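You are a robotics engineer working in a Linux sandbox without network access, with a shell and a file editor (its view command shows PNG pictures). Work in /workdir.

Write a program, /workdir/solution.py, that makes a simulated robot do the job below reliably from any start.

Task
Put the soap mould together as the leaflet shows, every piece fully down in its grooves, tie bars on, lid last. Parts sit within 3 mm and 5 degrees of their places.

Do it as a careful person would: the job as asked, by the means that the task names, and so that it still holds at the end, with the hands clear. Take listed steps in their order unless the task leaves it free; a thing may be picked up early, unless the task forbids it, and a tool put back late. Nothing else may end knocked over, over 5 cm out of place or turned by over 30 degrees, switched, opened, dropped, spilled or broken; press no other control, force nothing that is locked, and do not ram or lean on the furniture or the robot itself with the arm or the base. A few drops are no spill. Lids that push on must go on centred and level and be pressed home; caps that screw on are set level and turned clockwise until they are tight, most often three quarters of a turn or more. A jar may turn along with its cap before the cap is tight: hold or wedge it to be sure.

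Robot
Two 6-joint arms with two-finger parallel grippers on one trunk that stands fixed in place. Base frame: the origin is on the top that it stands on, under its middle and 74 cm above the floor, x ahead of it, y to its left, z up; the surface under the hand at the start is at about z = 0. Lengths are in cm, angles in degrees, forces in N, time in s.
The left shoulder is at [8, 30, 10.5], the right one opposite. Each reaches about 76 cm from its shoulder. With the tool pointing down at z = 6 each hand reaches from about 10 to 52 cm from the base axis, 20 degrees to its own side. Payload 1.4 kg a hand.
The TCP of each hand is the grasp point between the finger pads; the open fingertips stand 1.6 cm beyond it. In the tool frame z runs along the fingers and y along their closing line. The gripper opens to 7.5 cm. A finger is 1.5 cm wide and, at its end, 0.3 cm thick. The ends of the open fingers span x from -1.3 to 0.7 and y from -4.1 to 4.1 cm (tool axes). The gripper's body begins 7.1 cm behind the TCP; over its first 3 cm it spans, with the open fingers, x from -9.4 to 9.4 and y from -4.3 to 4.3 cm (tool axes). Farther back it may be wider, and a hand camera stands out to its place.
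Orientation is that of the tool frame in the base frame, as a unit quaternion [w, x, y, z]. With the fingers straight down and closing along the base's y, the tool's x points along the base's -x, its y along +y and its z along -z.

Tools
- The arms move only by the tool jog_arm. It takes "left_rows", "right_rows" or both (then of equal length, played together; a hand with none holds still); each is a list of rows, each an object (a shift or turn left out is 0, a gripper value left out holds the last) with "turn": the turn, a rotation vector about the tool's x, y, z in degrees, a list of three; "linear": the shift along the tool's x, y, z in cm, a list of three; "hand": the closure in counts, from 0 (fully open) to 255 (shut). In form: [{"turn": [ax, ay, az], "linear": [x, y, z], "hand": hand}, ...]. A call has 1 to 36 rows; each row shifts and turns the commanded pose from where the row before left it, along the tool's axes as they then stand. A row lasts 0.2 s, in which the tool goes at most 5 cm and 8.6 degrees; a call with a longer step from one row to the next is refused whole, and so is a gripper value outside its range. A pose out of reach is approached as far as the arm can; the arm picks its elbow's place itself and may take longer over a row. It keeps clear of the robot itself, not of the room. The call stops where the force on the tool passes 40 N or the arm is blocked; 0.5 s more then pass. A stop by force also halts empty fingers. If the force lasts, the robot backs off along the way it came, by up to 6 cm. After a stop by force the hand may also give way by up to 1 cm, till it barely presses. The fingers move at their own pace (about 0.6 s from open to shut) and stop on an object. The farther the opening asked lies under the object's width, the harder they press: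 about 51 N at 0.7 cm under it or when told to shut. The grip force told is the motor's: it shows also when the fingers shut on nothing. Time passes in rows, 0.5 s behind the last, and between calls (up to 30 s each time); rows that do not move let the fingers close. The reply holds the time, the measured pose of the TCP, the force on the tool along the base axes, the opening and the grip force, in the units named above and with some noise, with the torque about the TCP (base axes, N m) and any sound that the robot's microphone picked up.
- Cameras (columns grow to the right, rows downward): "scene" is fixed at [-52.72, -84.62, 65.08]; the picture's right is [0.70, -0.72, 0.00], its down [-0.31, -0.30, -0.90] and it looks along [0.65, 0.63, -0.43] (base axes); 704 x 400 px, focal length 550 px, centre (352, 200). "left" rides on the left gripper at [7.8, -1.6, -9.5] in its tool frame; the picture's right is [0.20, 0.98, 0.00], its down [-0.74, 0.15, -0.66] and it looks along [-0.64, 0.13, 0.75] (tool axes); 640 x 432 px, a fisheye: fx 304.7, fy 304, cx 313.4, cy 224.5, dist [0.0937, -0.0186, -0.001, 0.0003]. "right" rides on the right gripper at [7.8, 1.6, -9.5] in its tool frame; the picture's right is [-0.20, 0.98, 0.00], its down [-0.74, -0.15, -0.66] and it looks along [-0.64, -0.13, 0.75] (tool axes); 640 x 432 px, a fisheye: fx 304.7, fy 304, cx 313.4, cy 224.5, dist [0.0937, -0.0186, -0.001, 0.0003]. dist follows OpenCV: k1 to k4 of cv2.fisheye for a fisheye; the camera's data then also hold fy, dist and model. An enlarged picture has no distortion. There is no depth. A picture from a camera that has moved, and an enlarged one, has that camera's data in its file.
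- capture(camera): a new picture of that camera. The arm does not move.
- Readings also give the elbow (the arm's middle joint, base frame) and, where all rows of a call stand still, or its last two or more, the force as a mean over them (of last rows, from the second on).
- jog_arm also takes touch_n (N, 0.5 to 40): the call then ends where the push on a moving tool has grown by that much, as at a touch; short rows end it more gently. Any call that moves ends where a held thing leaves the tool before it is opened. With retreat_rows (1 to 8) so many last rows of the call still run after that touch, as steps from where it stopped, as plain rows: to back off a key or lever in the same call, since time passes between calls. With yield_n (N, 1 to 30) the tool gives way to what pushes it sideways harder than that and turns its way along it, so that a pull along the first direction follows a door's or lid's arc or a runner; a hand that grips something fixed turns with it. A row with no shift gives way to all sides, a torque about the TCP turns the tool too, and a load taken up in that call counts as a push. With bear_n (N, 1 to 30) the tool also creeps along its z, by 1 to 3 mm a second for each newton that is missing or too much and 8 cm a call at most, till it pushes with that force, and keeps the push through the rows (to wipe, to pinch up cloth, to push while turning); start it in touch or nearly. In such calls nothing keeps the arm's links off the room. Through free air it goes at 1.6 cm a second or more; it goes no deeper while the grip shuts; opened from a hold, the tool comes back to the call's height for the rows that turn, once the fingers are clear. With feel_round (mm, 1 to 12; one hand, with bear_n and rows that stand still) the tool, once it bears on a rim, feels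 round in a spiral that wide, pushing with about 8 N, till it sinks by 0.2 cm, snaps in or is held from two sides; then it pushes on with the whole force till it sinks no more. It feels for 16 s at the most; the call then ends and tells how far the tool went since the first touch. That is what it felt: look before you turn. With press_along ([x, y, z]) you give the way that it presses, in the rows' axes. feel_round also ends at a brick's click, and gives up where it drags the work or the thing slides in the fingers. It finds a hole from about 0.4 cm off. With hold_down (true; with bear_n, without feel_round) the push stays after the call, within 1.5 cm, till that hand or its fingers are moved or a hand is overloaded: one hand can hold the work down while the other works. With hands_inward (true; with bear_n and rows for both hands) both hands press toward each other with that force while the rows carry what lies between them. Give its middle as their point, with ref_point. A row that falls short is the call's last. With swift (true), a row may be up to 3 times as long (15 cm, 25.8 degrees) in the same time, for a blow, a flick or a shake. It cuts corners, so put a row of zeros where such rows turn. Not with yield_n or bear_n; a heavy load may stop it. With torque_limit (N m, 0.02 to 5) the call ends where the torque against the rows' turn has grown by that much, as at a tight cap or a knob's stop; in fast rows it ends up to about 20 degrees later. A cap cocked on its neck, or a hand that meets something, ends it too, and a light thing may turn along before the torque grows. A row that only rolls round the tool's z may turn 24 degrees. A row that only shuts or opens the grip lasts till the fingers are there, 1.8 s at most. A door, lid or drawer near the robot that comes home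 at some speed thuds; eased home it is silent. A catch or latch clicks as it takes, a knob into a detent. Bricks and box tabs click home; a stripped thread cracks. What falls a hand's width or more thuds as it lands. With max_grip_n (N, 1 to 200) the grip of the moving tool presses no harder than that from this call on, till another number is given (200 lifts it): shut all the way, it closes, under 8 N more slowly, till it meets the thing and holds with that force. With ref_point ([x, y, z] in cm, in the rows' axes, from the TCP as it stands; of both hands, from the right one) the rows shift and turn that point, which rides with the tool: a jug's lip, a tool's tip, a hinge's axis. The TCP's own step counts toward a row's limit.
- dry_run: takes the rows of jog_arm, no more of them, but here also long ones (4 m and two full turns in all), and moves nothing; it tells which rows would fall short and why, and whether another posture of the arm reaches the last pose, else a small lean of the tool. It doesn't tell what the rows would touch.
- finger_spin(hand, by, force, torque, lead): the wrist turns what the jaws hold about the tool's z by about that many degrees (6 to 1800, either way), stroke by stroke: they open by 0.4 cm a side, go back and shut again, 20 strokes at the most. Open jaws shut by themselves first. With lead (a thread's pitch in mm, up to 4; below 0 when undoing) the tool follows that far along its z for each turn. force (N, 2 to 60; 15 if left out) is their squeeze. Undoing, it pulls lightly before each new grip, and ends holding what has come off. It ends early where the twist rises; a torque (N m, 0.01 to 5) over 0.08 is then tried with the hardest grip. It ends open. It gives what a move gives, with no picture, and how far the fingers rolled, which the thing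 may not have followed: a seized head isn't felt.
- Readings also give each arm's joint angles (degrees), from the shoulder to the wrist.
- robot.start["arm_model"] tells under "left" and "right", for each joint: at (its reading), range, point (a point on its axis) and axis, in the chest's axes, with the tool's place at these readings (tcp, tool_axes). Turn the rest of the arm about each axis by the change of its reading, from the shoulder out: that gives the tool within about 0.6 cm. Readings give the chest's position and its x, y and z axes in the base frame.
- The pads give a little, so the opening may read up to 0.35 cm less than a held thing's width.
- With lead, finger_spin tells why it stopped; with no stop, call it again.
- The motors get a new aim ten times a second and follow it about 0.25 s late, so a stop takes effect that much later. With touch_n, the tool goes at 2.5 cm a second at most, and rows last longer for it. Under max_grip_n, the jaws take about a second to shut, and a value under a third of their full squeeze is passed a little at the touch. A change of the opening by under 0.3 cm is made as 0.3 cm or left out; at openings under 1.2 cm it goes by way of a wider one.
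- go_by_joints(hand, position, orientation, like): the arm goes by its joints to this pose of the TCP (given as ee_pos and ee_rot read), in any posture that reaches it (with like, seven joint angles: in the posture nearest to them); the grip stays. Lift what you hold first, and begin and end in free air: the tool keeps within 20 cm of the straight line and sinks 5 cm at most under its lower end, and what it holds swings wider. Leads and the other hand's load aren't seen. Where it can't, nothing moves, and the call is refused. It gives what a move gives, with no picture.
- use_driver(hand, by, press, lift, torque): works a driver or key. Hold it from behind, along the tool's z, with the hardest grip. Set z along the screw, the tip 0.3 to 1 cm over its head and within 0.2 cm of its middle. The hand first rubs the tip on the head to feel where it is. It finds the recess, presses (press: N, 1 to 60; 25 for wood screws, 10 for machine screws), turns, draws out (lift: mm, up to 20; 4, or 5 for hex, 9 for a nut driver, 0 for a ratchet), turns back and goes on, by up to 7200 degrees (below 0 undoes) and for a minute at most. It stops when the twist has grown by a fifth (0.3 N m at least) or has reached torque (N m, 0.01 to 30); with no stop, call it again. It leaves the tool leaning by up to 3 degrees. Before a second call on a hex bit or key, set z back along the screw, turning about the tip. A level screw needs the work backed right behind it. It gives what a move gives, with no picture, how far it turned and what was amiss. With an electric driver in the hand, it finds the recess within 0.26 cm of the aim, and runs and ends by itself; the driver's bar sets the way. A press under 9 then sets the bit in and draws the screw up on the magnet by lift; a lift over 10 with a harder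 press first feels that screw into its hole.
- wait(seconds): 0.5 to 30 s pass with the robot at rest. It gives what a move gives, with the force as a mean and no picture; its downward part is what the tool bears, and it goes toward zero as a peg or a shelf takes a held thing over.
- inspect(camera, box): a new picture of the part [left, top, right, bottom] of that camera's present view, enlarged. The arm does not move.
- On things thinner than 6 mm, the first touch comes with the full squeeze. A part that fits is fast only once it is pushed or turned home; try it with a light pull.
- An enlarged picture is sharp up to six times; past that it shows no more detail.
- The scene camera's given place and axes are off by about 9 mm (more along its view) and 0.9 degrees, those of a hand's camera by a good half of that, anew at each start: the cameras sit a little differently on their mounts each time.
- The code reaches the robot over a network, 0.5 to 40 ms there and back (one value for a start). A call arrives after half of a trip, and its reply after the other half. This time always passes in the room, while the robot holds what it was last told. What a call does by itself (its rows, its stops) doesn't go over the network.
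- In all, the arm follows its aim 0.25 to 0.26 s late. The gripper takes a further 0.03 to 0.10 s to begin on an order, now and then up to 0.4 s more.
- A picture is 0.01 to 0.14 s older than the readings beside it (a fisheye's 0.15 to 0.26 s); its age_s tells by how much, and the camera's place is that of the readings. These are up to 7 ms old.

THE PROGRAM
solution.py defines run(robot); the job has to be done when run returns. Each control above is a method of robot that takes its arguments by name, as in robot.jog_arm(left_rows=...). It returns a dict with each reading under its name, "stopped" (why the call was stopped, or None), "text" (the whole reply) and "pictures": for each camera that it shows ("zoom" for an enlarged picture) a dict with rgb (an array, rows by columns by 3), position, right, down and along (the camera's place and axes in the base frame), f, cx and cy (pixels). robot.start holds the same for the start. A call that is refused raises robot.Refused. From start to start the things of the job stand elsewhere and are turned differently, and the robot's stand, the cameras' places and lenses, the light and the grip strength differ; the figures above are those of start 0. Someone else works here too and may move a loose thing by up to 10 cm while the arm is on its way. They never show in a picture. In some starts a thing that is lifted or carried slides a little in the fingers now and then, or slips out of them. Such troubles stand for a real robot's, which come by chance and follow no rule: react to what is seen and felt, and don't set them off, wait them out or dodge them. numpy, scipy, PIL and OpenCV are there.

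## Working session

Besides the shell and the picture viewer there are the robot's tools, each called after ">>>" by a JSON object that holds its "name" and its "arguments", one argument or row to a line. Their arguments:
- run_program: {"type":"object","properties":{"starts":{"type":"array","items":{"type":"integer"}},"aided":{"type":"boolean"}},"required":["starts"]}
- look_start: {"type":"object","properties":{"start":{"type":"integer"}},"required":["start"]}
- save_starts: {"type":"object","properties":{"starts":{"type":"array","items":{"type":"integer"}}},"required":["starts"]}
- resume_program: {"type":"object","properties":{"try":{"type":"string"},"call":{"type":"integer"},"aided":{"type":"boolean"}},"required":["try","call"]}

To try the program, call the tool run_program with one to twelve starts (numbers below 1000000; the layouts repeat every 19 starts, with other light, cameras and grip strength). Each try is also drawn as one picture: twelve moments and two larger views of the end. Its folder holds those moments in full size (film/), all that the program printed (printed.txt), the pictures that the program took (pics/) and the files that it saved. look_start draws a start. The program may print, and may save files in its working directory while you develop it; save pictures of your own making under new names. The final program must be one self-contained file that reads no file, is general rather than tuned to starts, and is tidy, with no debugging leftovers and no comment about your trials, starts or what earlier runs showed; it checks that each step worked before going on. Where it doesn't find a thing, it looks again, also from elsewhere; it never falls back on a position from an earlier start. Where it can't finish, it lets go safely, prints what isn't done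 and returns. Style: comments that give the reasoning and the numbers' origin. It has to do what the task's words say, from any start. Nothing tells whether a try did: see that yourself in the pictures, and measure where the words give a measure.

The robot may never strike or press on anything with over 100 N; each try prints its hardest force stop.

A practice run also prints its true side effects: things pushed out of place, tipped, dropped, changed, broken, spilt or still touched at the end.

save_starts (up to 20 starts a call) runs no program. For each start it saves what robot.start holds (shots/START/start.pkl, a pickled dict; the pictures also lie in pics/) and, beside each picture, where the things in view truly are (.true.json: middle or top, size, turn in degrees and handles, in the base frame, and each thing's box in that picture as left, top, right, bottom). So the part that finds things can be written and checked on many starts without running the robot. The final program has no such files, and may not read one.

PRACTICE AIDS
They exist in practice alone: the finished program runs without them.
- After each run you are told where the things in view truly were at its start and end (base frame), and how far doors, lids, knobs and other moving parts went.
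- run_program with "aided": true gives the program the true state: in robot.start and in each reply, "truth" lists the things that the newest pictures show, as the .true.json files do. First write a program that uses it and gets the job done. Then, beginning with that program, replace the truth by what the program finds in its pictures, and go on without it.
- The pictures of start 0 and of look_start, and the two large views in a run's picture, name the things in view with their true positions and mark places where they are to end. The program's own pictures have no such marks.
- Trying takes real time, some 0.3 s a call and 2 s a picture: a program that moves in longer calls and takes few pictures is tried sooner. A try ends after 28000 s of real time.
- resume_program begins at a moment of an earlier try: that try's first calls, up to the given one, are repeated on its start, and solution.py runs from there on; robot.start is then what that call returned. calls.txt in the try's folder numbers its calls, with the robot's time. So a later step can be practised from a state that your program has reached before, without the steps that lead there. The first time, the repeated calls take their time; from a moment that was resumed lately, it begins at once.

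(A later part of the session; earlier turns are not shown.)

```bash
cd /workdir && cat src/f_find.py src/h_scene.py
```

```text
# ---------------------------------------------------------------- finding things
# A thing is first sought by its colour and outline in a plan of the table. The edge fit then
# has to confirm the find, which also rules out the drawings on the leaflet.

CELL = 0.5
PLAN = np.dstack(np.meshgrid(np.arange(2, 68, CELL), np.arange(-64, 66, CELL)))


def ramp(value, low, high):
    return np.clip((value - low) / (high - low), 0, 1)


def evidence(tones, paint):
    """From -1 to 1: how much log colours, taken relative to the grey fingers, speak for a paint.
    Each ramp lies about half way between that paint and its nearest rival in PAINT."""
    red, green, blue = np.moveaxis(tones, -1, 0)
    is_red = ramp(red - 2 * green + blue, 0.22, 0.42)
    is_wood = ramp(red - blue, 0.29, 0.39) * (1 - is_red)
    is_white = ramp(green, 0.4, 0.6) * (1 - ramp(np.abs(red - blue), 0.08, 0.14))
    if paint == 'blue':  # what lies on a board doesn't speak against it
        return 2 * ramp(blue - red, 0.12, 0.28) - 1 + np.maximum(is_red + is_wood, is_white)
    return 2 * {'red': is_red, 'white': is_white}.get(paint, is_wood) - 1


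class Plan:
    """A picture's evidence for a paint, leaving out what known things explain or hide."""

    def __init__(self, hand, picture, paint):
        things = hand.world.known()
        camera, poses = stood(hand.camera, picture, things)
        self.picture, self.camera, self.stride = picture, camera, 3
        pixels = np.dstack(np.meshgrid(*[np.arange(0.0, n, self.stride) for n in picture.size]))
        rays = picture.rays(pixels.reshape(-1, 2)) @ camera[:3, :3].T
        reach, label, expected = trace(things, poses, camera[:3, 3], rays)
        met = camera[:3, 3] + reach[:, None] * rays
        tones = np.log(picture.colours(pixels).reshape(-1, 3) + 2)
        grey = np.log(PAINT['grip'])
        fingers = (label > 0) & (expected == grey).all(1)  # they tell the camera's colour cast
        values = evidence(tones - np.median(tones[fingers], 0), paint) * (evidence(expected - grey, paint) < 0.5)
        self.values = values.reshape(pixels.shape[:2]).astype(np.float32)
        self.cover = cv2.dilate(met[:, 2].reshape(pixels.shape[:2]).astype(np.float32), np.ones((3, 3)))

    def level(self, height):
        """The evidence on a level plane; 0 where the picture tells nothing."""
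        seen = apply(inv(self.camera), np.dstack([PLAN, np.full(PLAN.shape[:2], height)]))
        pixels = self.picture.project(seen)
        values, cover = (cv2.remap(a, (pixels / self.stride).astype(np.float32), None, cv2.INTER_LINEAR)
                         for a in (self.values, self.cover))
        return values * (self.picture.shows(pixels) & (cover < height + 2) & (np.linalg.norm(seen, axis=2) < 60))


def rectangles(level, size, count=5):
    """The best places in a level plane's evidence for a rectangle that is painted inside and not round about."""
    rim = np.clip(min(size) / 4, 1.0, 2.5)
    half = int(np.hypot(*(size / 2 + rim)) / CELL) + 1
    cells = CELL * np.dstack(np.meshgrid(*[np.arange(-half, half + 1)] * 2))
    angles, scores = np.arange(-90.0, 90.0, 4.0), []
    for angle in angles:
        outside = (np.abs(cells @ turn(z=angle)[:2, :2]) - size / 2).max(2)
        inner = ramp(-outside, -CELL / 2, CELL / 2)
        ring = ramp(-outside, -rim - CELL / 2, -rim + CELL / 2) - inner
        kernel = inner / inner.sum() - 0.5 * ring / ring.sum()
        scores.append(cv2.filter2D(level, -1, kernel, borderType=cv2.BORDER_CONSTANT))
    scores, places = np.array(scores), []
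    while len(places) < count and scores.max() > 0.15:
        k, row, column = np.unravel_index(scores.argmax(), scores.shape)
        places.append(shift(*PLAN[row, column]) @ turn(z=angles[k]))
        near = np.linalg.norm(PLAN - PLAN[row, column], axis=2) < rim + 1
        scores[(np.abs(wrap(angles - angles[k], 180)) < 20)[:, None, None] & near] = -1
    return places


def unrest(thing):
    """How far a thing is from lying at rest (cm): inside something else, or with its middle beside all that it touches."""
    world, family = thing.world, thing.family()
    points = apply(thing.pose, np.vstack([thing.shape.points[::3], thing.shape.tips]))
    middle = apply(thing.pose, thing.shape.middle)
    gaps = np.minimum(points[:, 2], world.distances(points, family))
    if gaps.min() > 0.4:
        return np.inf
    hull = cv2.convexHull(points[gaps <= 0.4, :2].astype(np.float32))
    return max(-2 * cv2.pointPolygonTest(hull, tuple(middle[:2]), True), -gaps.min())


def toppled(thing, foot, count=32):
    """The lowest poses in which a thin part may come to rest when it falls over near this level pose.
    Its cross section is let down on the skyline of the other things, at each lean and place."""
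    (length, thick, height), step, sky = thing.shape.size, 0.1, 1e4
    others = [other for other in thing.world.known() if other.paint != 'grip' and other is not thing]
    grid = np.array(list(product(np.arange(-15, 15, step), np.linspace(-0.45, 0.45, 19) * length, [0])))[:, [1, 0, 2]]
    eye = foot[:3, 3] + sky * UP
    rays = unit(apply(foot, grid) - eye)
    skyline = (sky + rays[:, 2] * trace(others, [other.pose for other in others], eye, rays)[0]).reshape(-1, 19).max(1)
    walls = cv2.dilate(skyline, np.ones((7, 1))).ravel()  # a wall within 3 mm may hold it up
    outline = np.array(list(product([0], (-thick / 2, 0, thick / 2), np.linspace(0, height, 60))))
    rests = []
    for lean, y in product(range(-90, 91, 3), np.arange(-6, 6, 0.2)):
        place = shift(y=y) @ turn(x=lean)
        points, middle = apply(place, outline), apply(place, thing.shape.middle)
        cells = np.rint((points[:, 1] + 15) / step).astype(int)
        z = (skyline[cells] - points[:, 2]).max()
        touching = points[walls[cells] > z + points[:, 2] - 0.15, 1]
        if touching.min() < middle[1] < touching.max() and np.ptp(touching) > 0.3 * thick:
            rests.append((z + middle[2], foot @ shift(z=z) @ place))
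    poses = []
    for _, place in sorted(rests, key=lambda rest: rest[0]):
        if len(poses) < count and all(np.divide(gap(place, other), (1.0, 10)).max() > 1 for other in poses):
            poses.append(place)
    return poses


def discover(hand, pictures, thing, lies, rests, guesses=()):
    """Seeks a thing in some pictures together: near some guessed poses, and by its colour in each of the
    ways that it may lie (turns of its own axes) and rest (a height, and how much that is in doubt, as it
    is for a thing that slants over an edge)."""
    world = hand.world
    thing.forget()

    def attempt(guess, doubt):
        thing.put(None, guess, np.abs(carry(pose((inv(guess) @ upright(guess))[:3, :3]))) @ doubt)
        return Fit(world, hand.camera, pictures, thing.family()).search(pixels=10).refine()

    def explained():
        fit = Fit(world, hand.camera, pictures, [t for t in world.known() if t.parent is not hand]).refine((1.8,))
        fit.undo()
        share, count = fit.support()
        return count * (share - 0.55)

    def merit(fit):
        """What the thing adds to the edges that are explained: edges taken from its neighbours don't count.
        An end of it has to show. And as one picture hardly tells a higher thing from a nearer one,
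        it has to rest on something, and not within it."""
        (found, lengthwise), gain = fit.hits(thing.family()), 0
        free = world.room([apply(thing.pose, thing.shape.middle)], thing.family()) > -0.1
        if free and found.sum() > 0.65 * len(found) and found[~lengthwise].sum() >= max(4, 0.35 * (~lengthwise).sum()):
            gain = (0.5 + 0.5 * ramp(unrest(thing), 1.0, 0.25)) * (explained() - without - 0.1 * fit.step @ fit.step)
        fit.undo()
        return gain

    # Each start is a pose, its doubt, and a weight: a slanting pose has more freedom to fit, so it has to fit better.
    starts = [(guess, scale * spread(0.7, 0.4, 0.15, 4, 1, 3), 1) for guess in guesses for scale in (0.2, 1)]
    plans, without = [Plan(hand, picture, thing.paint) for picture in pictures], explained()
    for lie, (height, play) in product(lies, rests):
        low, high = np.sort(apply(lie, thing.shape.body), 0)
        lying, doubt = shift(*-(low + high)[:2] / 2, height - low[2]) @ lie, spread(1.0, 1.0, play, 5 * play, 5 * play, 3)
        level = np.mean([plan.level(height + 0.75 * (high - low)[2]) for plan in plans], 0)
        starts += [(place @ lying, doubt, 1 - play / 2.5 / len(pictures)) for place in rectangles(level, (high - low)[:2])]
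    merits = [weight * merit(attempt(guess, doubt)) for guess, doubt, weight in starts]
    DEBUG(locals())
    thing.forget()
    if max(merits, default=0) > 0.5 * thing.shape.size.sum():
        attempt(*starts[np.argmax(merits)][:2]).accept()
    return thing.known
# ---------------------------------------------------------------- the table and what is on it

SKY = 11.6  # the highest things, the pins, reach up to 10.6
LEAFLET_X = 49.0  # where the leaflet may begin
WALL_Y = 23.0  # the least distance from the stand's middle to the wall on its left
STILL, HALF_TURN, ON_EDGE = np.eye(4), turn(z=180), turn(x=90)
IN_HAND = spread(0.5, 0.05, 0.35, 0.4, 4, 0.4)  # the pads hold a part's faces, but it may slide along them
ON_EDGES = IN_HAND[[0, 2, 1, 3, 5, 4]]  # the same where they hold its top and bottom
ON_KNOB = spread(0.4, 0.4, 0.35, 4, 4, 5)  # a round knob squares nothing up


def by_edges(part):
    """Whether a held part has its top and bottom between the pads."""
    return abs(part.local[1, 2]) > 0.7


class Scene:
    """The things, and how the hands move over them and look at them."""

    def __init__(self, robot):
        self.world = world = World()
        self.left, self.right = Hand(world, robot, 'left'), Hand(world, robot, 'right')
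        for hand in (self.left, self.right):  # the fingers in view tell how the camera sits
            Fit(world, hand.camera, [Picture(robot.start['pictures'][hand.side])], hand.fingers).search().refine().accept()

        def parts(count, name, shape, paint):
            return [Thing(world, name, shape, paint) for _ in range(count)]
        self.base = Thing(world, 'base', base_shape(), 'beech')
        self.stand, self.rack = Thing(world, 'stand', stand_shape(), 'blue'), Thing(world, 'rack', rack_shape(), 'blue')
        self.lid = Thing(world, 'lid', lid_shape(), 'pine')
        self.sides = parts(2, 'side', side_shape(), 'pine')
        self.ends = parts(2, 'end board', plain(END_SIZE, 'beech', glare=0.7), 'beech')
        self.dividers = parts(5, 'divider', plain(DIVIDER_SIZE, 'white', bevel=0.06), 'white')
        self.ties = parts(2, 'tie bar', plain(TIE_SIZE, 'red', bevel=0.08), 'red')
        # The holders' slots, measured like the parts; the pictures have to confirm what stands in them.
        for side, y, facing in zip(self.sides, STAND_Y, (HALF_TURN, STILL)):
            side.put(self.stand, shift(0, y, BOARD_TOP) @ facing, spread(0.3, 0.1, 0.02, 0.3, 0.1, 0.3))
        for plate, x in zip(self.dividers + self.ends, RACK_X):
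            plate.put(self.rack, shift(x, RACK_Y, BOARD_TOP) @ turn(z=90), spread(0.1, 0.1, 0.02, 0.5, 0.1, 0.5))
        self.thin = self.sides + self.dividers + self.ends
        # Where each part can be put down. The rack's block is empty by the time that a tie bar is taken.
        self.homes = {part: (part.parent, part.rest) for part in self.thin}
        self.homes.update({tie: (self.rack, shift(0, RACK_Y, HOLDER_TOP)) for tie in self.ties})
        self.homes[self.lid] = self.stand, shift(0, -5.8, BOARD_TOP)
        self.handled, self.done, self.watcher, self.wall = set(), set(), None, None

    # ---- moving

    def other(self, hand):
        return self.right if hand is self.left else self.left

    def go(self, hand, *poses, **options):
        self.check(hand, hand.line(*poses, **options))

    def check(self, hand, stopped):
        if hand.held and hand.opening < hand.width / 2:
            part, hand.held = hand.held, None
            part.put(None, upright(part.pose), np.zeros(6))
            raise Slip(part)
        if stopped:
            raise Jam(f'the {hand.side} arm was stopped ({stopped})')

    def off_wall(self, hand, tool):
        """Whether the fingers, the camera and the wrist, each about 5 cm round, keep 3 cm from the wall."""
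        wrist = hand.chain(hand.solve(tool)[0])[2][4]
        return max(wrist[1], tool[1, 3], (tool @ hand.camera.local)[1, 3]) + 8 < self.wall

    def raised(self, hand, tool):
        """This pose, lifted till the hand and its load pass over everything."""
        lowest = min(tool[2, 3] - 1.8, apply(tool, BODY)[:, 2].min())
        if hand.held:
            corners = apply(tool @ hand.held.local, hand.held.shape.corners)
            lowest = min(lowest, corners[:, 2].min() - 1.0)  # it may sink in the grip
        return shift(z=max(SKY + 2 * (self.lid.parent is self.base) - lowest, 0)) @ tool

    def rise(self, hand, inward=0):
        """Beyond 39 cm from the arm's foot the wrist can't keep its lean while rising, unless it also comes inward."""
        out = (hand.pose[:3, 3] - hand.points[0]) * (1, 1, 0)
        goal = pose(p=-np.clip(np.linalg.norm(out) - 39, 0, inward) * unit(out)) @ self.raised(hand, hand.pose)
        if goal[2, 3] > hand.pose[2, 3] + 0.5:
            self.go(hand, goal)

    def fly(self, hand, goal, opening=None):
        self.rise(hand)
        self.check(hand, hand.swing(self.raised(hand, goal), opening=opening))
        if hand.pose[2, 3] > goal[2, 3] + 1:
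            self.go(hand, goal)
        hand.trim()

    def outlook(self, hand, bearing):
        """From here the camera sees the table from about 12 to 50 cm out."""
        return shift(*hand.points[0, :2]) @ turn(z=bearing) @ shift(17, 0, 20) @ aimed(15)

    def park(self, hand):
        self.watcher = None if hand is self.watcher else self.watcher
        self.fly(hand, self.outlook(hand, 20 if hand is self.left else -20), FULL_OPENING)

    def vantages(self, hand, spot, count):
        """So many poses within reach that show a spot well, from directions far apart. The picture
        is free of the fingers from 11 to 41 degrees over its middle."""
        out = np.asarray(spot)[:2] - hand.points[0, :2]
        poses = [shift(*hand.points[0, :2]) @ turn(z=np.arctan2(out[1], out[0]) / DEG + aside) @ shift(reach, 0, z)
                 @ aimed(lean) @ turn(z=roll) for aside in range(-30, 31, 15) for reach in range(14, 47, 4)
                 for z, lean in ((16, 7), (18, 20)) for roll in (0, 45, -45, 90, -90)]
        cameras = np.array(poses) @ hand.camera.local
        sights = spot - cameras[:, :3, 3]
        right, down, ahead = np.einsum('ni,nij->jn', sights, cameras[:, :3, :3])
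        costs = (np.square(np.arctan2(right, ahead) / (20 * DEG)) + np.square((np.arctan2(down, ahead) / DEG + 18) / 8)
                 + np.linalg.norm(sights, axis=1) / 8)
        chosen, apart = [], np.full(len(poses), 35.0)
        while len(chosen) < count and costs.min() < 7:
            k = np.argmin(np.where(costs < 7, costs - apart / 8, np.inf))
            costs[k] = np.inf
            if poses[k][0, 3] < LEAFLET_X and hand.reaches(poses[k]) and self.off_wall(hand, poses[k]):
                chosen.append(poses[k])
                apart = np.minimum(apart, np.linalg.norm(unit(sights) - unit(sights[k]), axis=1) / DEG)
        return chosen

    def watch(self, hand):
        """Posts a free hand beside the mould, where its camera sees all that the held lid hides from the other one."""
        if self.watcher is None:
            self.fly(hand, self.base.pose @ shift(0, -19, 25) @ turn(z=90) @ aimed(42), 0)
            self.watcher = hand

    # ---- looking

    def seek(self, hand, things, rounds, last=None):
        """Looks from one round of poses after the other, till the pictures of a round show all the things."""
        for views in filter(None, rounds):
            pictures, marks = [], []
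            for view in views:
                self.fly(hand, self.raised(hand, view), None if hand.held else FULL_OPENING)
                pictures += hand.look(least=150).pictures  # a corner of a thing is easily taken for another
                marks.append(hand.camera.mark())
            for picture, mark in zip(pictures, marks):
                picture.offset = inv(hand.camera.pose) @ mark.pose
            if all(thing.known or discover(hand, pictures, thing, *self.ways_to_lie(thing), self.falls(thing, last))
                   for thing in things):
                return True
        return False

    def ways_to_lie(self, thing):
        if thing in (self.base, self.stand, self.rack):
            return [STILL] if thing is self.base else [STILL, HALF_TURN], [(0, 0.02)]
        rests = [(0, 0.1), (BOARD_TOP, 0.1), (BOARD_TOP / 2, 0.8)] + [(HOLDER_TOP, 0.4)] * (thing in self.handled)
        if thing in self.sides:  # its outline doesn't tell which way it faces; only its falls do
            return [], []
        return [STILL] if thing is self.lid else [STILL, ON_EDGE], rests

    def falls(self, thing, last):
        """The poses that a thing may have come to from its last one. A thin part may stand in its slot
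        or on it, be caught in it by a corner or by an edge, or have fallen over."""
        if last is None or thing not in self.thin:
            return [] if last is None else [last]
        board, home = self.homes[thing]
        depth = HOLDER_TOP - BOARD_TOP
        tilt = depth / thing.shape.size[0] / DEG
        ways_in = [STILL, shift(z=depth), *[way for sign in (-1, 1) for way in (
            shift(z=depth / 2) @ turn(y=sign * tilt), shift(z=depth - 0.6) @ turn(x=sign * 18), shift(z=depth - 0.4) @ turn(x=sign * 36))]]
        return [last, *[board.pose @ home @ way for way in ways_in], *toppled(thing, upright(last))]

    def survey(self):
        left, right = self.left, self.right
        for hand, things, bearings in ((left, [self.base], (-50, -70, -30)), (left, [self.stand, self.lid], (20, 0, 35, -20)),
                                       (right, [self.base], (55,)), (right, [self.rack], (0, 15, -15))):
            if not self.seek(hand, things, [[self.outlook(hand, bearing)] for bearing in bearings]):
                raise Trouble('not found: ' + ', '.join(thing.name for thing in things if not thing.known))
        self.wall = self.stand.pose[1, 3] + WALL_Y

    def find_again(self, hand, thing):
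        """Seeks a thing from three sides of its last place, and then over all of the table that the hand overlooks."""
        if self.watcher:
            self.park(self.watcher)
        sign = 1 if hand is self.left else -1
        spots = [(x, sign * y, 0) for x, y in ((35, 40), (18, 37), (50, 36), (35, 52), (32, 15), (32, -5), (15, 12))]
        before, last = (thing.parent, thing.rest), None
        if thing.known:
            last = thing.pose
            spots.insert(0, apply(last, thing.shape.middle))
        for other in self.thin:  # what fell may have tipped its neighbours in their slots
            other.loosen(spread(0.03, 0.05, 0, 3, 0, 0.3) * (thing in self.thin and other.parent in (self.stand, self.rack)))
        thing.forget()
        if not self.seek(hand, [thing], (self.vantages(hand, spot, 3) for spot in spots), last):
            thing.put(*before, np.zeros(6))  # good enough for letting go
            raise Trouble(f'the {thing.name} was not found')
        if thing in self.thin:
            board, home = self.homes[thing]
            off = inv(board.pose @ home) @ thing.pose
            if np.abs(off[1:3, 3]).max() < 0.4 and gap(STILL, off)[1] < 10:  # it is in its slot
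                thing.put(board, inv(board.pose) @ thing.pose, spread(0.05, 0.05, 0.02, 0.5, 0.1, 0.3))

    def reconsider(self, hand, picture, part, guesses, doubt):
        """Moves a part to the best of some guesses, if that fits the picture clearly better than
        its present pose does. It is fitted by itself, as the many edges behind it would drown that."""
        world = self.world

        def attempt(guess):
            part.put(part.parent, guess, doubt)
            return Fit(world, hand.camera, [picture], [part]).search(tries=600).refine()

        def merit(fit):
            share, count = fit.support()
            fit.undo()
            return count * (share - 0.5)
        fit = Fit(world, hand.camera, [picture], [part]).refine((3.0, 1.8))
        share, count = fit.support()
        least = merit(fit) + 0.1 * count + 5
        if share > 0.85:
            return
        before = part.rest, world.state.copy(), world.cover.copy()
        merits = [merit(attempt(guess)) for guess in guesses]
        if max(merits) > least:
            attempt(guesses[np.argmax(merits)]).accept()
        else:
            part.rest, world.state, world.cover = before

    def look_in_hand(self, hand, eye, picture):
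        """A held part may have sunk and tipped between the pads. The eye is the hand that took the picture."""
        guesses = [pose(p=-drop * hand.pose[2, :3]) @ turn(y=tilt) @ hand.gripped
                   for drop in (0.2, 0.8, 1.4) for tilt in (0, -7, 7, -14, 14)]
        self.reconsider(eye, picture, hand.held, guesses, self.play_in_hand(hand.held))

    def play_in_hand(self, part):
        return ON_KNOB if part is self.lid else ON_EDGES if by_edges(part) else IN_HAND

    def look_at_mould(self, hand, *spots, slips=False):
        """Everything that the held part touches gives way a little, so each look starts with new doubt."""
        self.base.loosen(spread(0.05, 0.05, 0, 0, 0, 0.15))
        for side in self.sides:
            if side.parent is self.base:
                side.loosen(spread(0.03, 0.02, 0, 1, 0, 0.05))
        if self.watcher:
            self.lid.loosen(ON_KNOB / 4)
            spots = [(self.lid, (x, 0, LID_SIZE[2])) for x in around(0, LID_SIZE[0])]
        eye = self.watcher or hand
        picture = eye.capture()
        if slips:
            self.look_in_hand(hand, eye, picture)
        fit = eye.look(*spots, size=5, picture=picture)
        if self.watcher:
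            hand.look()
        return fit
```

```bash
cd /workdir && cat src/g_seat.py src/i_take.py
```

```text
# ---------------------------------------------------------------- putting a held part into its place
# The arm is too soft to slide a part that it presses on, and a blocked part must not be forced.
# So a part is lined up by eye just above its place and lowered lightly. If it doesn't sink, it
# is lifted and tried again a little aside. A slant lets one corner go in before the other.


def standoff(part, where):
    """The height of the highest corner of a part's underside."""
    return apply(where, part.shape.corners * (1, 1, 0))[:, 2].max()


class Seating:
    """Poses are the held part's in the frame of its seat, both turned so that x points away from
    the camera: the part has a far end at +x and a near end at -x."""

    def __init__(self, job, hand, seat, half, attempt):
        self.job, self.hand, self.part, self.seat, self.attempt = job, hand, hand.held, seat, attempt
        self.flip = turn(z=180 * (self.part.local[0, 0] > 0))
        self.far, self.middle, self.near = np.outer([half, 0, -half], [1, 0, 0])
        self.in_view = True  # whether the pictures show enough of the part to tell a slip
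        self.seen = None  # the command at the last look

    def now(self, tool=None):
        return inv(self.seat()) @ (self.hand.pose if tool is None else tool) @ self.part.local @ self.flip

    def at(self, end):
        return apply(self.now(), end)

    def tool(self, target):
        return self.seat() @ target @ self.flip @ inv(self.part.local)

    def slanted(self, end, x, z, slant, far_y=0.0, near_y=0.0):
        """The pose with this end moved by x and z, the far end sloping down, and the ends moved aside."""
        aside = shift(y=(far_y + near_y) / 2) @ turn(z=(far_y - near_y) / (2 * self.far[0]) / DEG)
        return aside @ shift(end[0] + x, 0, z) @ turn(y=slant) @ shift(-end[0])

    def move(self, *targets, pace):
        self.job.go(self.hand, *map(self.tool, targets), pace=pace)

    def look(self, *ends):
        if self.seen is not self.hand.command:
            self.seen = self.hand.command
            self.job.look_at_mould(self.hand, *[(self.part, apply(self.flip, end)) for end in ends], slips=self.in_view)

    def arrive(self, height):
        """Brings the part high over its place, and makes sure that the mould is still there."""
        for _ in range(3):
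            self.job.fly(self.hand, self.tool(height))
            base = self.job.base
            if base in self.job.look_at_mould(self.hand, slips=True).traced or base in self.hand.look().traced:
                return
            self.job.find_again(self.hand, base)
        raise Trouble('the mould does not stay in its place')

    def align(self, target, far_limits, near_limits, ends=()):
        """Corrects till a picture shows both ends within their limits of the target, or for a while."""
        def errors(tool):
            now = self.now(tool)
            off = apply(now, [self.far, self.near]) - apply(target, [self.far, self.near])
            return np.r_[(off / [far_limits, near_limits]).ravel(), now[2, 1] / (1.3 * DEG)]
        free = self.hand.steer(lambda tool: errors(tool) / 1.5, 3)
        for _ in range(4 * free):
            self.look(*ends)
            done = np.abs(errors(self.hand.pose)).max() < 1
            free = self.hand.steer(errors)
            if done or not free:
                break
        if not free:
            raise Jam(f'the {self.part.name} met something before it was lined up')

    def hover(self, target):
        self.job.check(self.hand, self.hand.hop(self.hand.solve(self.tool(target), self.hand.joints)[0]))

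    def sinks(self, end, rim, *steps, depth=0.5):
        """Lowers the part from where it is, and tells whether this end got so deep under the rim.
        Friction alone may hold it back by 7 mm, so an end that has begun to go in is led farther."""
        targets = [step @ self.now() for step in steps]
        for path in (targets, [shift(z=-0.5) @ targets[-1]]):
            self.move(*path, pace=0.4)
            if self.at(end)[2] < rim - 0.2:
                self.look()  # the readings don't show it if the part has turned in the fingers
            if not rim - depth < self.at(end)[2] < rim - 0.2:
                break
        return self.at(end)[2] < rim - depth

    def down(self):
        """Lowers a part that has entered, in steps. It is led 3 mm too far, which the soft arm turns into a few newtons."""
        for wiggle in (0.0, 1.5, -1.5):
            height = self.now()[2, 3]
            for z in np.linspace(height, -0.3, int(max(height, 0) / 1.8) + 2)[1:]:
                self.move(shift(z=z) @ turn(y=wiggle), pace=0.5)
                if self.now()[2, 3] > z + 0.8:
                    break
            else:
                return
            self.move(shift(z=0.5) @ self.now(), pace=0.3)


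def seat_side(seating):
    """The far corner goes into the groove short of its end. Sliding it up to that end brings the
    near corner over the groove, and the walls guide the lower edge as it comes level."""
    s, rim = seating, BASE_SIZE[2] - GROOVE_FLOOR
    s.arrive(s.slanted(s.far, -0.8, rim + 4, 4))
    for y in (0, 0.06, -0.06, 0, 0.12, -0.12, 0.18, -0.18):  # steps under the 1 mm of play
        above = s.slanted(s.far, -0.8, rim + 0.7, 4, y, y)
        s.hover(above)
        s.align(above, (0.4, 0.035, 0.3), (0.4, 0.15, 0.6))
        if s.sinks(s.far, rim, shift(z=-rim - 0.5)):
            break
    else:
        return False
    for push in (0.3, 0.6, 0.9):
        s.move(s.slanted(s.far, push, 0.2, 4), s.slanted(s.far, push, 0.1, 1), s.slanted(s.far, 0.1, -0.2, 0), pace=0.3)
        s.look()
        if s.at(s.near)[2] < rim - 0.5:
            return True
        s.move(s.slanted(s.far, 0.0, 0.0, 4), pace=0.4)
    return False


def seat_plate(seating):
    """The far corner goes into its slot first. The loose far side then leans away by up to 5 mm,
    which leaves the near corner a wide way in, 3 mm short of its slot's bottom."""
    s, rim = seating, GROOVE_FLOOR + SIDE_SIZE[2] - BASE_SIZE[2]
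    s.arrive(shift(z=rim + 3))
    # A corner that was too far back may have sunk beside the side, so a new attempt begins farther ahead.
    for x, y in ((0, 0), (0, 0.07), (-0.25, -0.07), (-0.25, 0.03), (-0.1, 0.14), (-0.1, -0.14), (-0.45, 0)):
        above = s.slanted(s.far, x - 0.2 + 0.2 * (s.attempt % 2), rim + 0.5, 10, y, y)
        s.hover(above)
        s.align(above, (0.13, 0.04, 0.25), (0.3, 0.1, 0.5), [s.far])
        if s.sinks(s.far, rim, shift(z=-1.1), shift(0.3 - x, 0, -1.65), depth=0.7):
            break
    else:
        return False
    s.in_view, far_y = False, y
    for k, (x, y) in enumerate(((0, 0), (0, 0.07), (0.25, -0.07), (0.4, 0.02), (0.25, 0.14), (0.25, -0.14))):
        above = s.slanted(s.near, x + 0.25, rim + 0.5, 10, far_y, y)
        if k:
            s.hover(above)
        s.align(above, (1.0, 0.1, 0.7), (1.0, 0.04, 0.4))
        if s.at(s.far)[2] > rim - 0.3:
            break
        if s.sinks(s.near, rim, shift(z=-1.5)):
            s.move(s.slanted(s.near, 0.1, rim - 2.2, 0), pace=0.4)
            return True
    return False


def seat_tie(seating):
    """The pins' chamfers catch a hole from 2 mm off, so the bar goes onto both at once."""
    s, rim = seating, GROOVE_FLOOR + PIN_TOP - MOULD_TOP
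    s.arrive(shift(z=rim + 3))
    for x, y in ((0, 0), (-0.2, 0), (0.2, 0), (0, 0.15), (0, -0.15), (-0.4, 0), (0.4, 0)):
        above = shift(x, y, rim + 0.5)
        s.hover(above)
        s.align(above, (0.1, 0.07, 0.3), (0.1, 0.07, 0.3))
        if s.sinks(s.middle, rim, shift(z=-1.6)):
            return True
    return False


def seat_lid(seating):
    """The tie bars leave the lid 3 mm at each end, and the mould leaves its plug 2 mm all round. So it
    is lined up over the bars, and once more between them. It may tip on its knob: every corner has to sink."""
    s, limits = seating, (0.1, 0.07, 0.25)
    s.job.watch(s.job.other(s.hand))
    s.arrive(shift(z=TIE_SIZE[2] + 3))
    for x, y in ((0, 0), (0, 0), (0.12, 0), (-0.12, 0), (0, 0.12), (0, -0.12)):
        s.hover(shift(x, y, TIE_SIZE[2] + 0.6))
        for rim, over, under in ((TIE_SIZE[2], 0.6, 0.7), (PLUG_SIZE[2], 0.4, 0.7)):
            s.align(shift(x, y, rim + over), limits, limits)
            s.move(shift(z=rim - under - s.now()[2, 3]) @ s.now(), pace=0.3)
            s.look()
            if standoff(s.part, s.now()) > rim - 0.2:
                break
        else:
            return True
    return False


# ---------------------------------------------------------------- taking and letting go

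MEETING = np.array([33.0, 0.0, 25.0])  # 40 cm from both arms' feet, and half a gripper's width over the pins
TIP = 1.6  # from the tool's centre to the fingers' ends
SIDE_GRASP = shift(z=5.8) @ aimed(18)


def plate_grasp(plate):
    """Leaning well, so that the camera sees both lower corners and the wrist reaches over the mould."""
    return shift(z=plate.shape.size[2] - 1.6) @ aimed(33)


def over(thing, grasp, opening, height):
    """The tool's pose so high over a grasp. Open fingers come down along the faces that they are to pinch."""
    across = thing.pose[:3, np.abs(grasp[:3, 1]).argmax()] * (opening > 0)
    return pose(p=height * unit(UP - across[2] * across)) @ thing.pose @ grasp


def top_face(part):
    """The middle of the face of a lying part that is uppermost, in the part's axes."""
    lie = max((turn(x=angle) for angle in (0, 90, 180, 270)), key=lambda lie: (part.pose @ lie)[2, 2])
    return shift(*part.shape.middle) @ lie @ shift(z=np.abs(lie[:3, 2]) @ part.shape.size / 2)


def lean_of(part):
    """How far a thin part has fallen over: 0 when it stands, 90 degrees either way when it lies."""
    return np.arcsin(np.clip(part.pose[2, 1], -1, 1)) / DEG


class Handling(Scene):
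    """Gets parts into the fingers, however they lie. A grasp is the tool's pose in a part's axes."""

    def approach(self, hand, thing, grasp, opening):
        """Brings the open fingers round a thing in stages. False if it is no longer where it was."""
        def errors(height, tool):
            return to_twist(inv(over(thing, grasp, opening, height)) @ tool) / spread(0.35, 0.15, 0.3, 1.2, 1.5, 1.2)
        self.fly(hand, self.raised(hand, over(thing, grasp, opening, 8)), opening)
        for height, pace in ((8, 2), (3.8, 2), (0, 1)):
            goal = over(thing, grasp, opening, height)
            self.go(hand, goal, pace=pace)
            if hand.pose[2, 3] > goal[2, 3] + 2 or hand.force[2] > FRICTION:  # far out, friction explains 1.5 cm
                return False
            hand.trim()
            if thing.parent is None:
                thing.loosen(spread(0.15, 0.15, 0.03, 0.3, 0.3, 0.7))
            fit = hand.look()
            if thing not in fit.traced or height and not fit.confirms(thing):
                return False
            # The fingers have to be in line before they pass the thing's top.
            if height < 8 and not hand.steer(lambda tool: errors(height, tool) / (2 if height else 1), 3):
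                return False
        return hand.pose[2, 3] < goal[2, 3] + 1

    def width(self, part, grasp):
        return KNOB_WIDTH if part is self.lid else part.shape.size[np.abs(grasp[:3, 1]).argmax()]

    def close(self, hand, width, force=200):
        """Shuts the fingers, and tells whether they hold something this wide; the pads give by 1 mm."""
        hand.grip(0, max_grip_n=force)
        return abs(hand.opening - width + 0.1) < min(0.3, width / 2)

    def withdraw(self, hand, spare, away=6 * UP):
        """Opens the fingers by so much, and draws them away."""
        hand.held = None
        hand.relax()
        hand.grip(min(hand.opening + spare, FULL_OPENING))
        self.go(hand, pose(p=away) @ hand.pose)

    def pinch(self, hand, part, grasp, spare):
        """Tries to close the fingers on a part. By its edges, their ends go down on what it lies on."""
        width, edges = self.width(part, grasp), part in self.thin and abs(grasp[2, 1]) > 0.7
        way = [grasp] if edges else []
        if width + 0.5 > FULL_OPENING:
            # They span a side with 2 mm to spare: one draws up to its edge, and the other swings down about that one.
            rolled = grasp @ shift(0, width / 2, TIP) @ turn(x=13) @ shift(0, -width / 2, -TIP)
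            grasp, way = rolled @ shift(y=0.8), [rolled @ shift(y=-0.8), grasp @ shift(y=-1.1)]
        if not self.approach(hand, part, grasp, min(width + spare, FULL_OPENING)):
            return False
        if way:
            self.go(hand, *[part.pose @ tool for tool in way], shift(z=-0.9) @ part.pose @ way[-1], pace=0.3)
        return self.close(hand, width, 15 if edges and part in self.dividers else 200)  # a divider is not to buckle

    def hold(self, hand, part):
        """Takes note that the fingers have a part. The pads square it up; along them it stays where it was."""
        local = inv(hand.pose) @ part.pose
        if part is not self.lid:
            across = max([*local[:3, :3].T, *-local[:3, :3].T], key=lambda axis: axis[1])
            local = pose(rot(np.cross(across, (0, 1, 0)))) @ local
        local[1, 3] -= apply(local, part.shape.middle)[1]
        if part in self.dividers + self.ends and local[2, 2] > 0:  # a plate has no top or bottom
            local = local @ shift(z=part.shape.size[2]) @ turn(x=180)
        sure = part.parent in (self.stand, self.rack, self.base) or part in self.ties
        part.put(hand, local, np.zeros(6))
        part.loosen(spread(0.15, 0.08, 0.15, 0.7, 1.0, 0.7) if sure else self.play_in_hand(part) / 2)
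        hand.held, hand.width, hand.gripped = part, hand.opening, local
        self.handled.add(part)

    def take(self, hand, parts, choose, spare):
        """Lifts one of some alike parts, with the grasp that choose(part) finds. One that has fallen waits
        for those that stand, as that makes room round it. If none can be gripped, a loose one is moved."""
        for attempt in range(10):
            parts = sorted(parts, key=lambda part: part.parent is None)
            part = next((part for part in parts if part.known and choose(part) is not None), parts[-1])
            if part.parent is None:
                self.find_again(hand, part)
            grasp = choose(part)
            if grasp is not None and self.pinch(hand, part, grasp, spare):
                break
            if hand.squeeze > 5:
                self.withdraw(hand, 1.5)
            if part.parent is not None:
                self.find_again(hand, part if attempt or part.parent is self.base else part.parent)
            elif grasp is None:
                (self.erect if part in self.thin and 12 < abs(lean_of(part)) < 58 else self.nudge)(hand, part)
        else:
            raise Trouble(f'the {part.name} could not be gripped')
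        # What stands in a slot is drawn straight out of it.
        stood, holder = part.pose, part.parent
        self.hold(hand, part)
        self.go(hand, shift(z=6.5 if holder is self.base else 2.5) @ (stood @ inv(part.local) if holder else hand.pose), pace=0.8)
        self.rise(hand, inward=3 * (holder is self.rack))
        self.inspect(hand)

    def inspect(self, hand):
        picture = hand.capture()
        self.look_in_hand(hand, hand, picture)
        hand.look(picture=picture)

    def release(self, hand, spare, away=6 * UP):
        """Lets go of the held part where it is."""
        hand.held.put(None, hand.held.pose, spread(0.3, 0.3, 0.3, 2, 2, 2))
        self.withdraw(hand, spare, away)

    def put_back(self, hand, roll):
        """Sets the held part down at its home the way up that it is, but rolled by so much to either side."""
        part = hand.held
        board, home = self.homes[part]
        way_up = pose(nearest_rotation(np.rint(inv(upright(part.pose)) @ part.pose)[:3, :3]))
        lies = [flip @ turn(x=sign * roll) @ way_up for sign in (-1, 1) for flip in (STILL, HALF_TURN)]
        places = [board.pose @ home @ shift(*-apply(lie, part.shape.middle)[:2], -apply(lie, part.shape.corners)[:, 2].min()) @ lie
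                  for lie in lies]
        place = min(places, key=lambda place: hand.solve(place @ inv(part.local), margin=5)[1])
        self.fly(hand, shift(z=3) @ place @ inv(part.local))
        self.inspect(hand)
        self.go(hand, *[shift(z=z) @ place @ inv(part.local) for z in (2.5, -0.3)], pace=0.5)
        self.release(hand, 1.2, -6 * hand.pose[:3, 2])

    def delivers(self, hand, grasp, places, margin=2.0):
        """Whether the hand can lower a part that it holds so into one of these places."""
        return any(hand.reaches(place @ grasp, shift(z=4) @ place @ grasp, margin=margin) for place in places)

    def best_grasp(self, hand, part, grasps, spare, places=()):
        """The first of these grasps with room for the hand to come down and to shut, that reaches the part
        and one of its places, or None."""
        def fits(grasp, room):
            width = spare and self.width(part, grasp)
            opening = min(width + spare, FULL_OPENING)
            heights = 0, 2, 8, SKY + 2 - (part.pose @ grasp)[2, 3]
            tools = [over(part, grasp, opening, height) for height in heights]
            stages = [(tool, opening) for tool in tools[:3]] + [(tools[0], width), (tools[0], (width + opening) / 2)]
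            # Over the rack's far end the wrist is at its limit: it leans by a degree more for each cm of height.
            slacks = 0.05 + np.add(heights, 2) / 3 * (part in self.thin)
            return (all(hand.room(*stage, [part]) > room for stage in stages)
                    and all(hand.solve(tool, margin=3)[1] < slack for tool, slack in zip(tools, slacks))
                    and (not places or self.delivers(hand, grasp, places, 5.0))
                    and (part.parent is not None or self.off_wall(hand, tools[0]))
                    and hand.clear(tools[0]))
        return next((grasp for room in (0.25, 0.05) for grasp in grasps if fits(grasp, room)), None)

    # ---- parts that lie where the fingers have no room

    def draw(self, hand, part, path, headings):
        """Presses on a part with the lowest corner of the shut fingers, and leads that along a path."""
        before = part.pose
        touches = [inv(before) @ pose(p=path[0] + 0.6 * UP) @ turn(z=angle) @ aimed(lean) @ shift(-0.7, 0, -TIP)
                   for lean in (20, 5, 35) for angle in headings]
        touch = self.best_grasp(hand, part, touches, 0)
        if touch is None:
            raise Trouble(f'the {part.name} lies where the hand cannot take it')
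        if self.approach(hand, part, touch, 0):
            # They are led 9 mm under its top, which the soft arm turns into about 3 N.
            self.go(hand, *[pose(p=point - path[0] - 1.5 * UP) @ part.pose @ touch for point in path], pace=0.3)
            self.withdraw(hand, 0)

    def nudge(self, hand, part):
        """Draws a lying part 3 cm by its top: away from what is in the way, and to easier reach."""
        top = part.pose @ top_face(part)
        outline = apply(part.pose, part.shape.points[::10]) + 0.3 * UP
        ways = np.array([turn(z=heading(top) + angle)[:3, 0] for angle in range(0, 360, 30)])
        runs = np.cumprod([[self.world.room(outline + length * way, [part]) > -0.2 for length in np.arange(0.5, 5.1, 0.5)]
                           for way in ways], axis=1).sum(1) / 2
        out = (top[:3, 3] - hand.points[0]) * (1, 1, 0)
        wish = runs @ ways / len(ways) + (32 * unit(out) - out) / 15
        runs[top[1, 3] + 4.5 * ways[:, 1] > self.wall - 10] = 0
        way = ways[np.argmax(ways @ wish + runs)]
        # The fingers come down behind the middle, so that it doesn't tip, or ahead of the lid's knob.
        start = top[:3, 3] + (4.2 if part is self.lid else -0.4) * way
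        self.draw(hand, part, [start, start + 4.5 * way],  # the soft arm lags by a third of that
                  np.arctan2(out[1], out[0]) / DEG + np.array([0, 45, -45, 90, -90]))
        part.put(None, pose(p=2.5 * way) @ part.pose, np.zeros(6))

    def erect(self, hand, part):
        """Draws a leaning part upright over its foot, hooked by its top."""
        lean = lean_of(part)
        hook = (0, -0.4 * np.sign(lean), part.shape.size[2])  # the fingers' edge then meets the middle of it
        path = [apply(part.pose @ turn(x=-share * lean), hook) for share in np.linspace(0, 1, 6)]
        self.draw(hand, part, path, heading(part.pose) + np.array([0, 180]))

    # ---- sides and plates

    def usual_grasps(self, hand, part):
        """A plate is taken from whichever end is easier. A side has to keep the way that it faced in the stand."""
        if part in self.sides:
            board, home = self.homes[part]
            return [turn(z=180 * ((board.pose @ home)[0, 0] < 0)) @ SIDE_GRASP]
        return sorted((flip @ plate_grasp(part) for flip in (STILL, HALF_TURN)),
                      key=lambda grasp: hand.strain(upright(part.pose) @ grasp))

    def take_thin(self, hand, parts, spare):
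        """Gets a side or a plate into its usual grasp; a shallower one has to do where something is in the
        way. A part that lies is taken by its long edges first."""
        def choose(part):
            grasps = [shift(z=z) @ grasp for z in (0, 0.7, 1.4, 2) for grasp in self.usual_grasps(hand, part)]
            if abs(lean_of(part)) > 58:
                grasps = [top_face(part) @ flip @ shift(along, 0, 0.4 - part.shape.size[1]) @ aimed(lean) @ shift(z=-TIP)
                          for lean in (0, 10, -10, 20, -20, 35, -35) for along in (-2.5, -3.9, 0, 2.5, 3.9) for flip in (STILL, HALF_TURN)]
            return self.best_grasp(hand, part, grasps, spare)
        self.take(hand, parts, choose, spare)
        if by_edges(hand.held):
            self.turn_in_hand(hand, hand.held)

    def turn_in_hand(self, hand, part):
        """The other hand holds a part by one end, while this one changes from its edges to its faces."""
        helper = self.other(hand)
        # A plate is so short that it has to be the end away from this hand's camera.
        ends = sorted((STILL, HALF_TURN), key=lambda end: (inv(part.local @ end) @ shift(z=-9))[0, 3])[:1 + (part in self.sides)]
        borrowed = [end @ shift(*part.shape.middle) @ shift(0.417 * part.shape.size[0]) @ HALF_TURN @ aimed(90) @ flip
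                    for end in ends for flip in (STILL, HALF_TURN)]
        # A plate may be taken either way up; the fingers keep 15 mm from the helper's.
        plates = [way @ flip @ shift(-0.7) @ plate_grasp(part) for flip in (STILL, HALF_TURN)
                  for way in (STILL, shift(z=part.shape.size[2]) @ turn(x=180))]
        self.pass_over(hand, helper, borrowed)
        self.pass_over(helper, hand, self.usual_grasps(hand, part) if part in self.sides else
                       [grasp for grasp in plates if grasp[0, 3] * inv(part.local)[0, 3] < 0])

    def pass_over(self, giver, taker, grasps):
        """Passes the held part to the other hand, in the turn and with the grasp that strain both arms least."""
        part, given = giver.held, inv(giver.held.local)
        options = []
        for grasp, yaw, roll, pitch in product(grasps, range(0, 360, 15), range(0, 360, 30), (-25, 0, 25)):
            turned = turn(z=yaw) @ turn(y=pitch) @ turn(x=roll)
            place = pose(p=MEETING - apply(turned, (given + grasp)[:3, 3] / 2)) @ turned
            corners, tools = apply(place, part.shape.corners), [(giver, place @ given), (taker, place @ grasp)]
            if (corners[:, 0].max() < LEAFLET_X and corners[:, 2].min() > SKY + 2
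                    and all(tool[:3, 2] @ unit(MEETING - hand.points[0] - 30 * UP) > 0.3 for hand, tool in tools)):
                tools.append((taker, place @ grasp @ shift(z=-9)))
                options.append((sum(hand.strain(tool) for hand, tool in tools), place, grasp))
        for strain, place, grasp in sorted(options, key=lambda option: option[0]):
            swing = np.linspace(taker.joints, taker.solve(place @ grasp @ shift(z=-9))[0], 15)
            swept = np.vstack([apply(inv(place) @ taker.chain(joints)[0], [*BODY, TIP * UP]) for joints in swing])
            if strain < 50 and part.shape.distance(swept).min() > 3:
                break
        else:
            raise Trouble(f'the hands cannot meet at the {part.name}')
        self.fly(giver, place @ given)
        self.inspect(giver)
        self.fly(taker, part.pose @ grasp @ shift(z=-9), 4.5)
        for back in (4, 0):
            taker.trim()
            taker.look()
            self.go(taker, part.pose @ grasp @ shift(z=-back), pace=1)
        if not self.close(taker, part.shape.size[1]):
            self.withdraw(taker, 3, -9 * taker.pose[:3, 2])
            raise Trouble(f'the {part.name} could not be passed from hand to hand')
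        self.hold(taker, part)
        self.withdraw(giver, 3, -8 * giver.pose[:3, 2])
        self.park(giver)
        self.inspect(taker)
```

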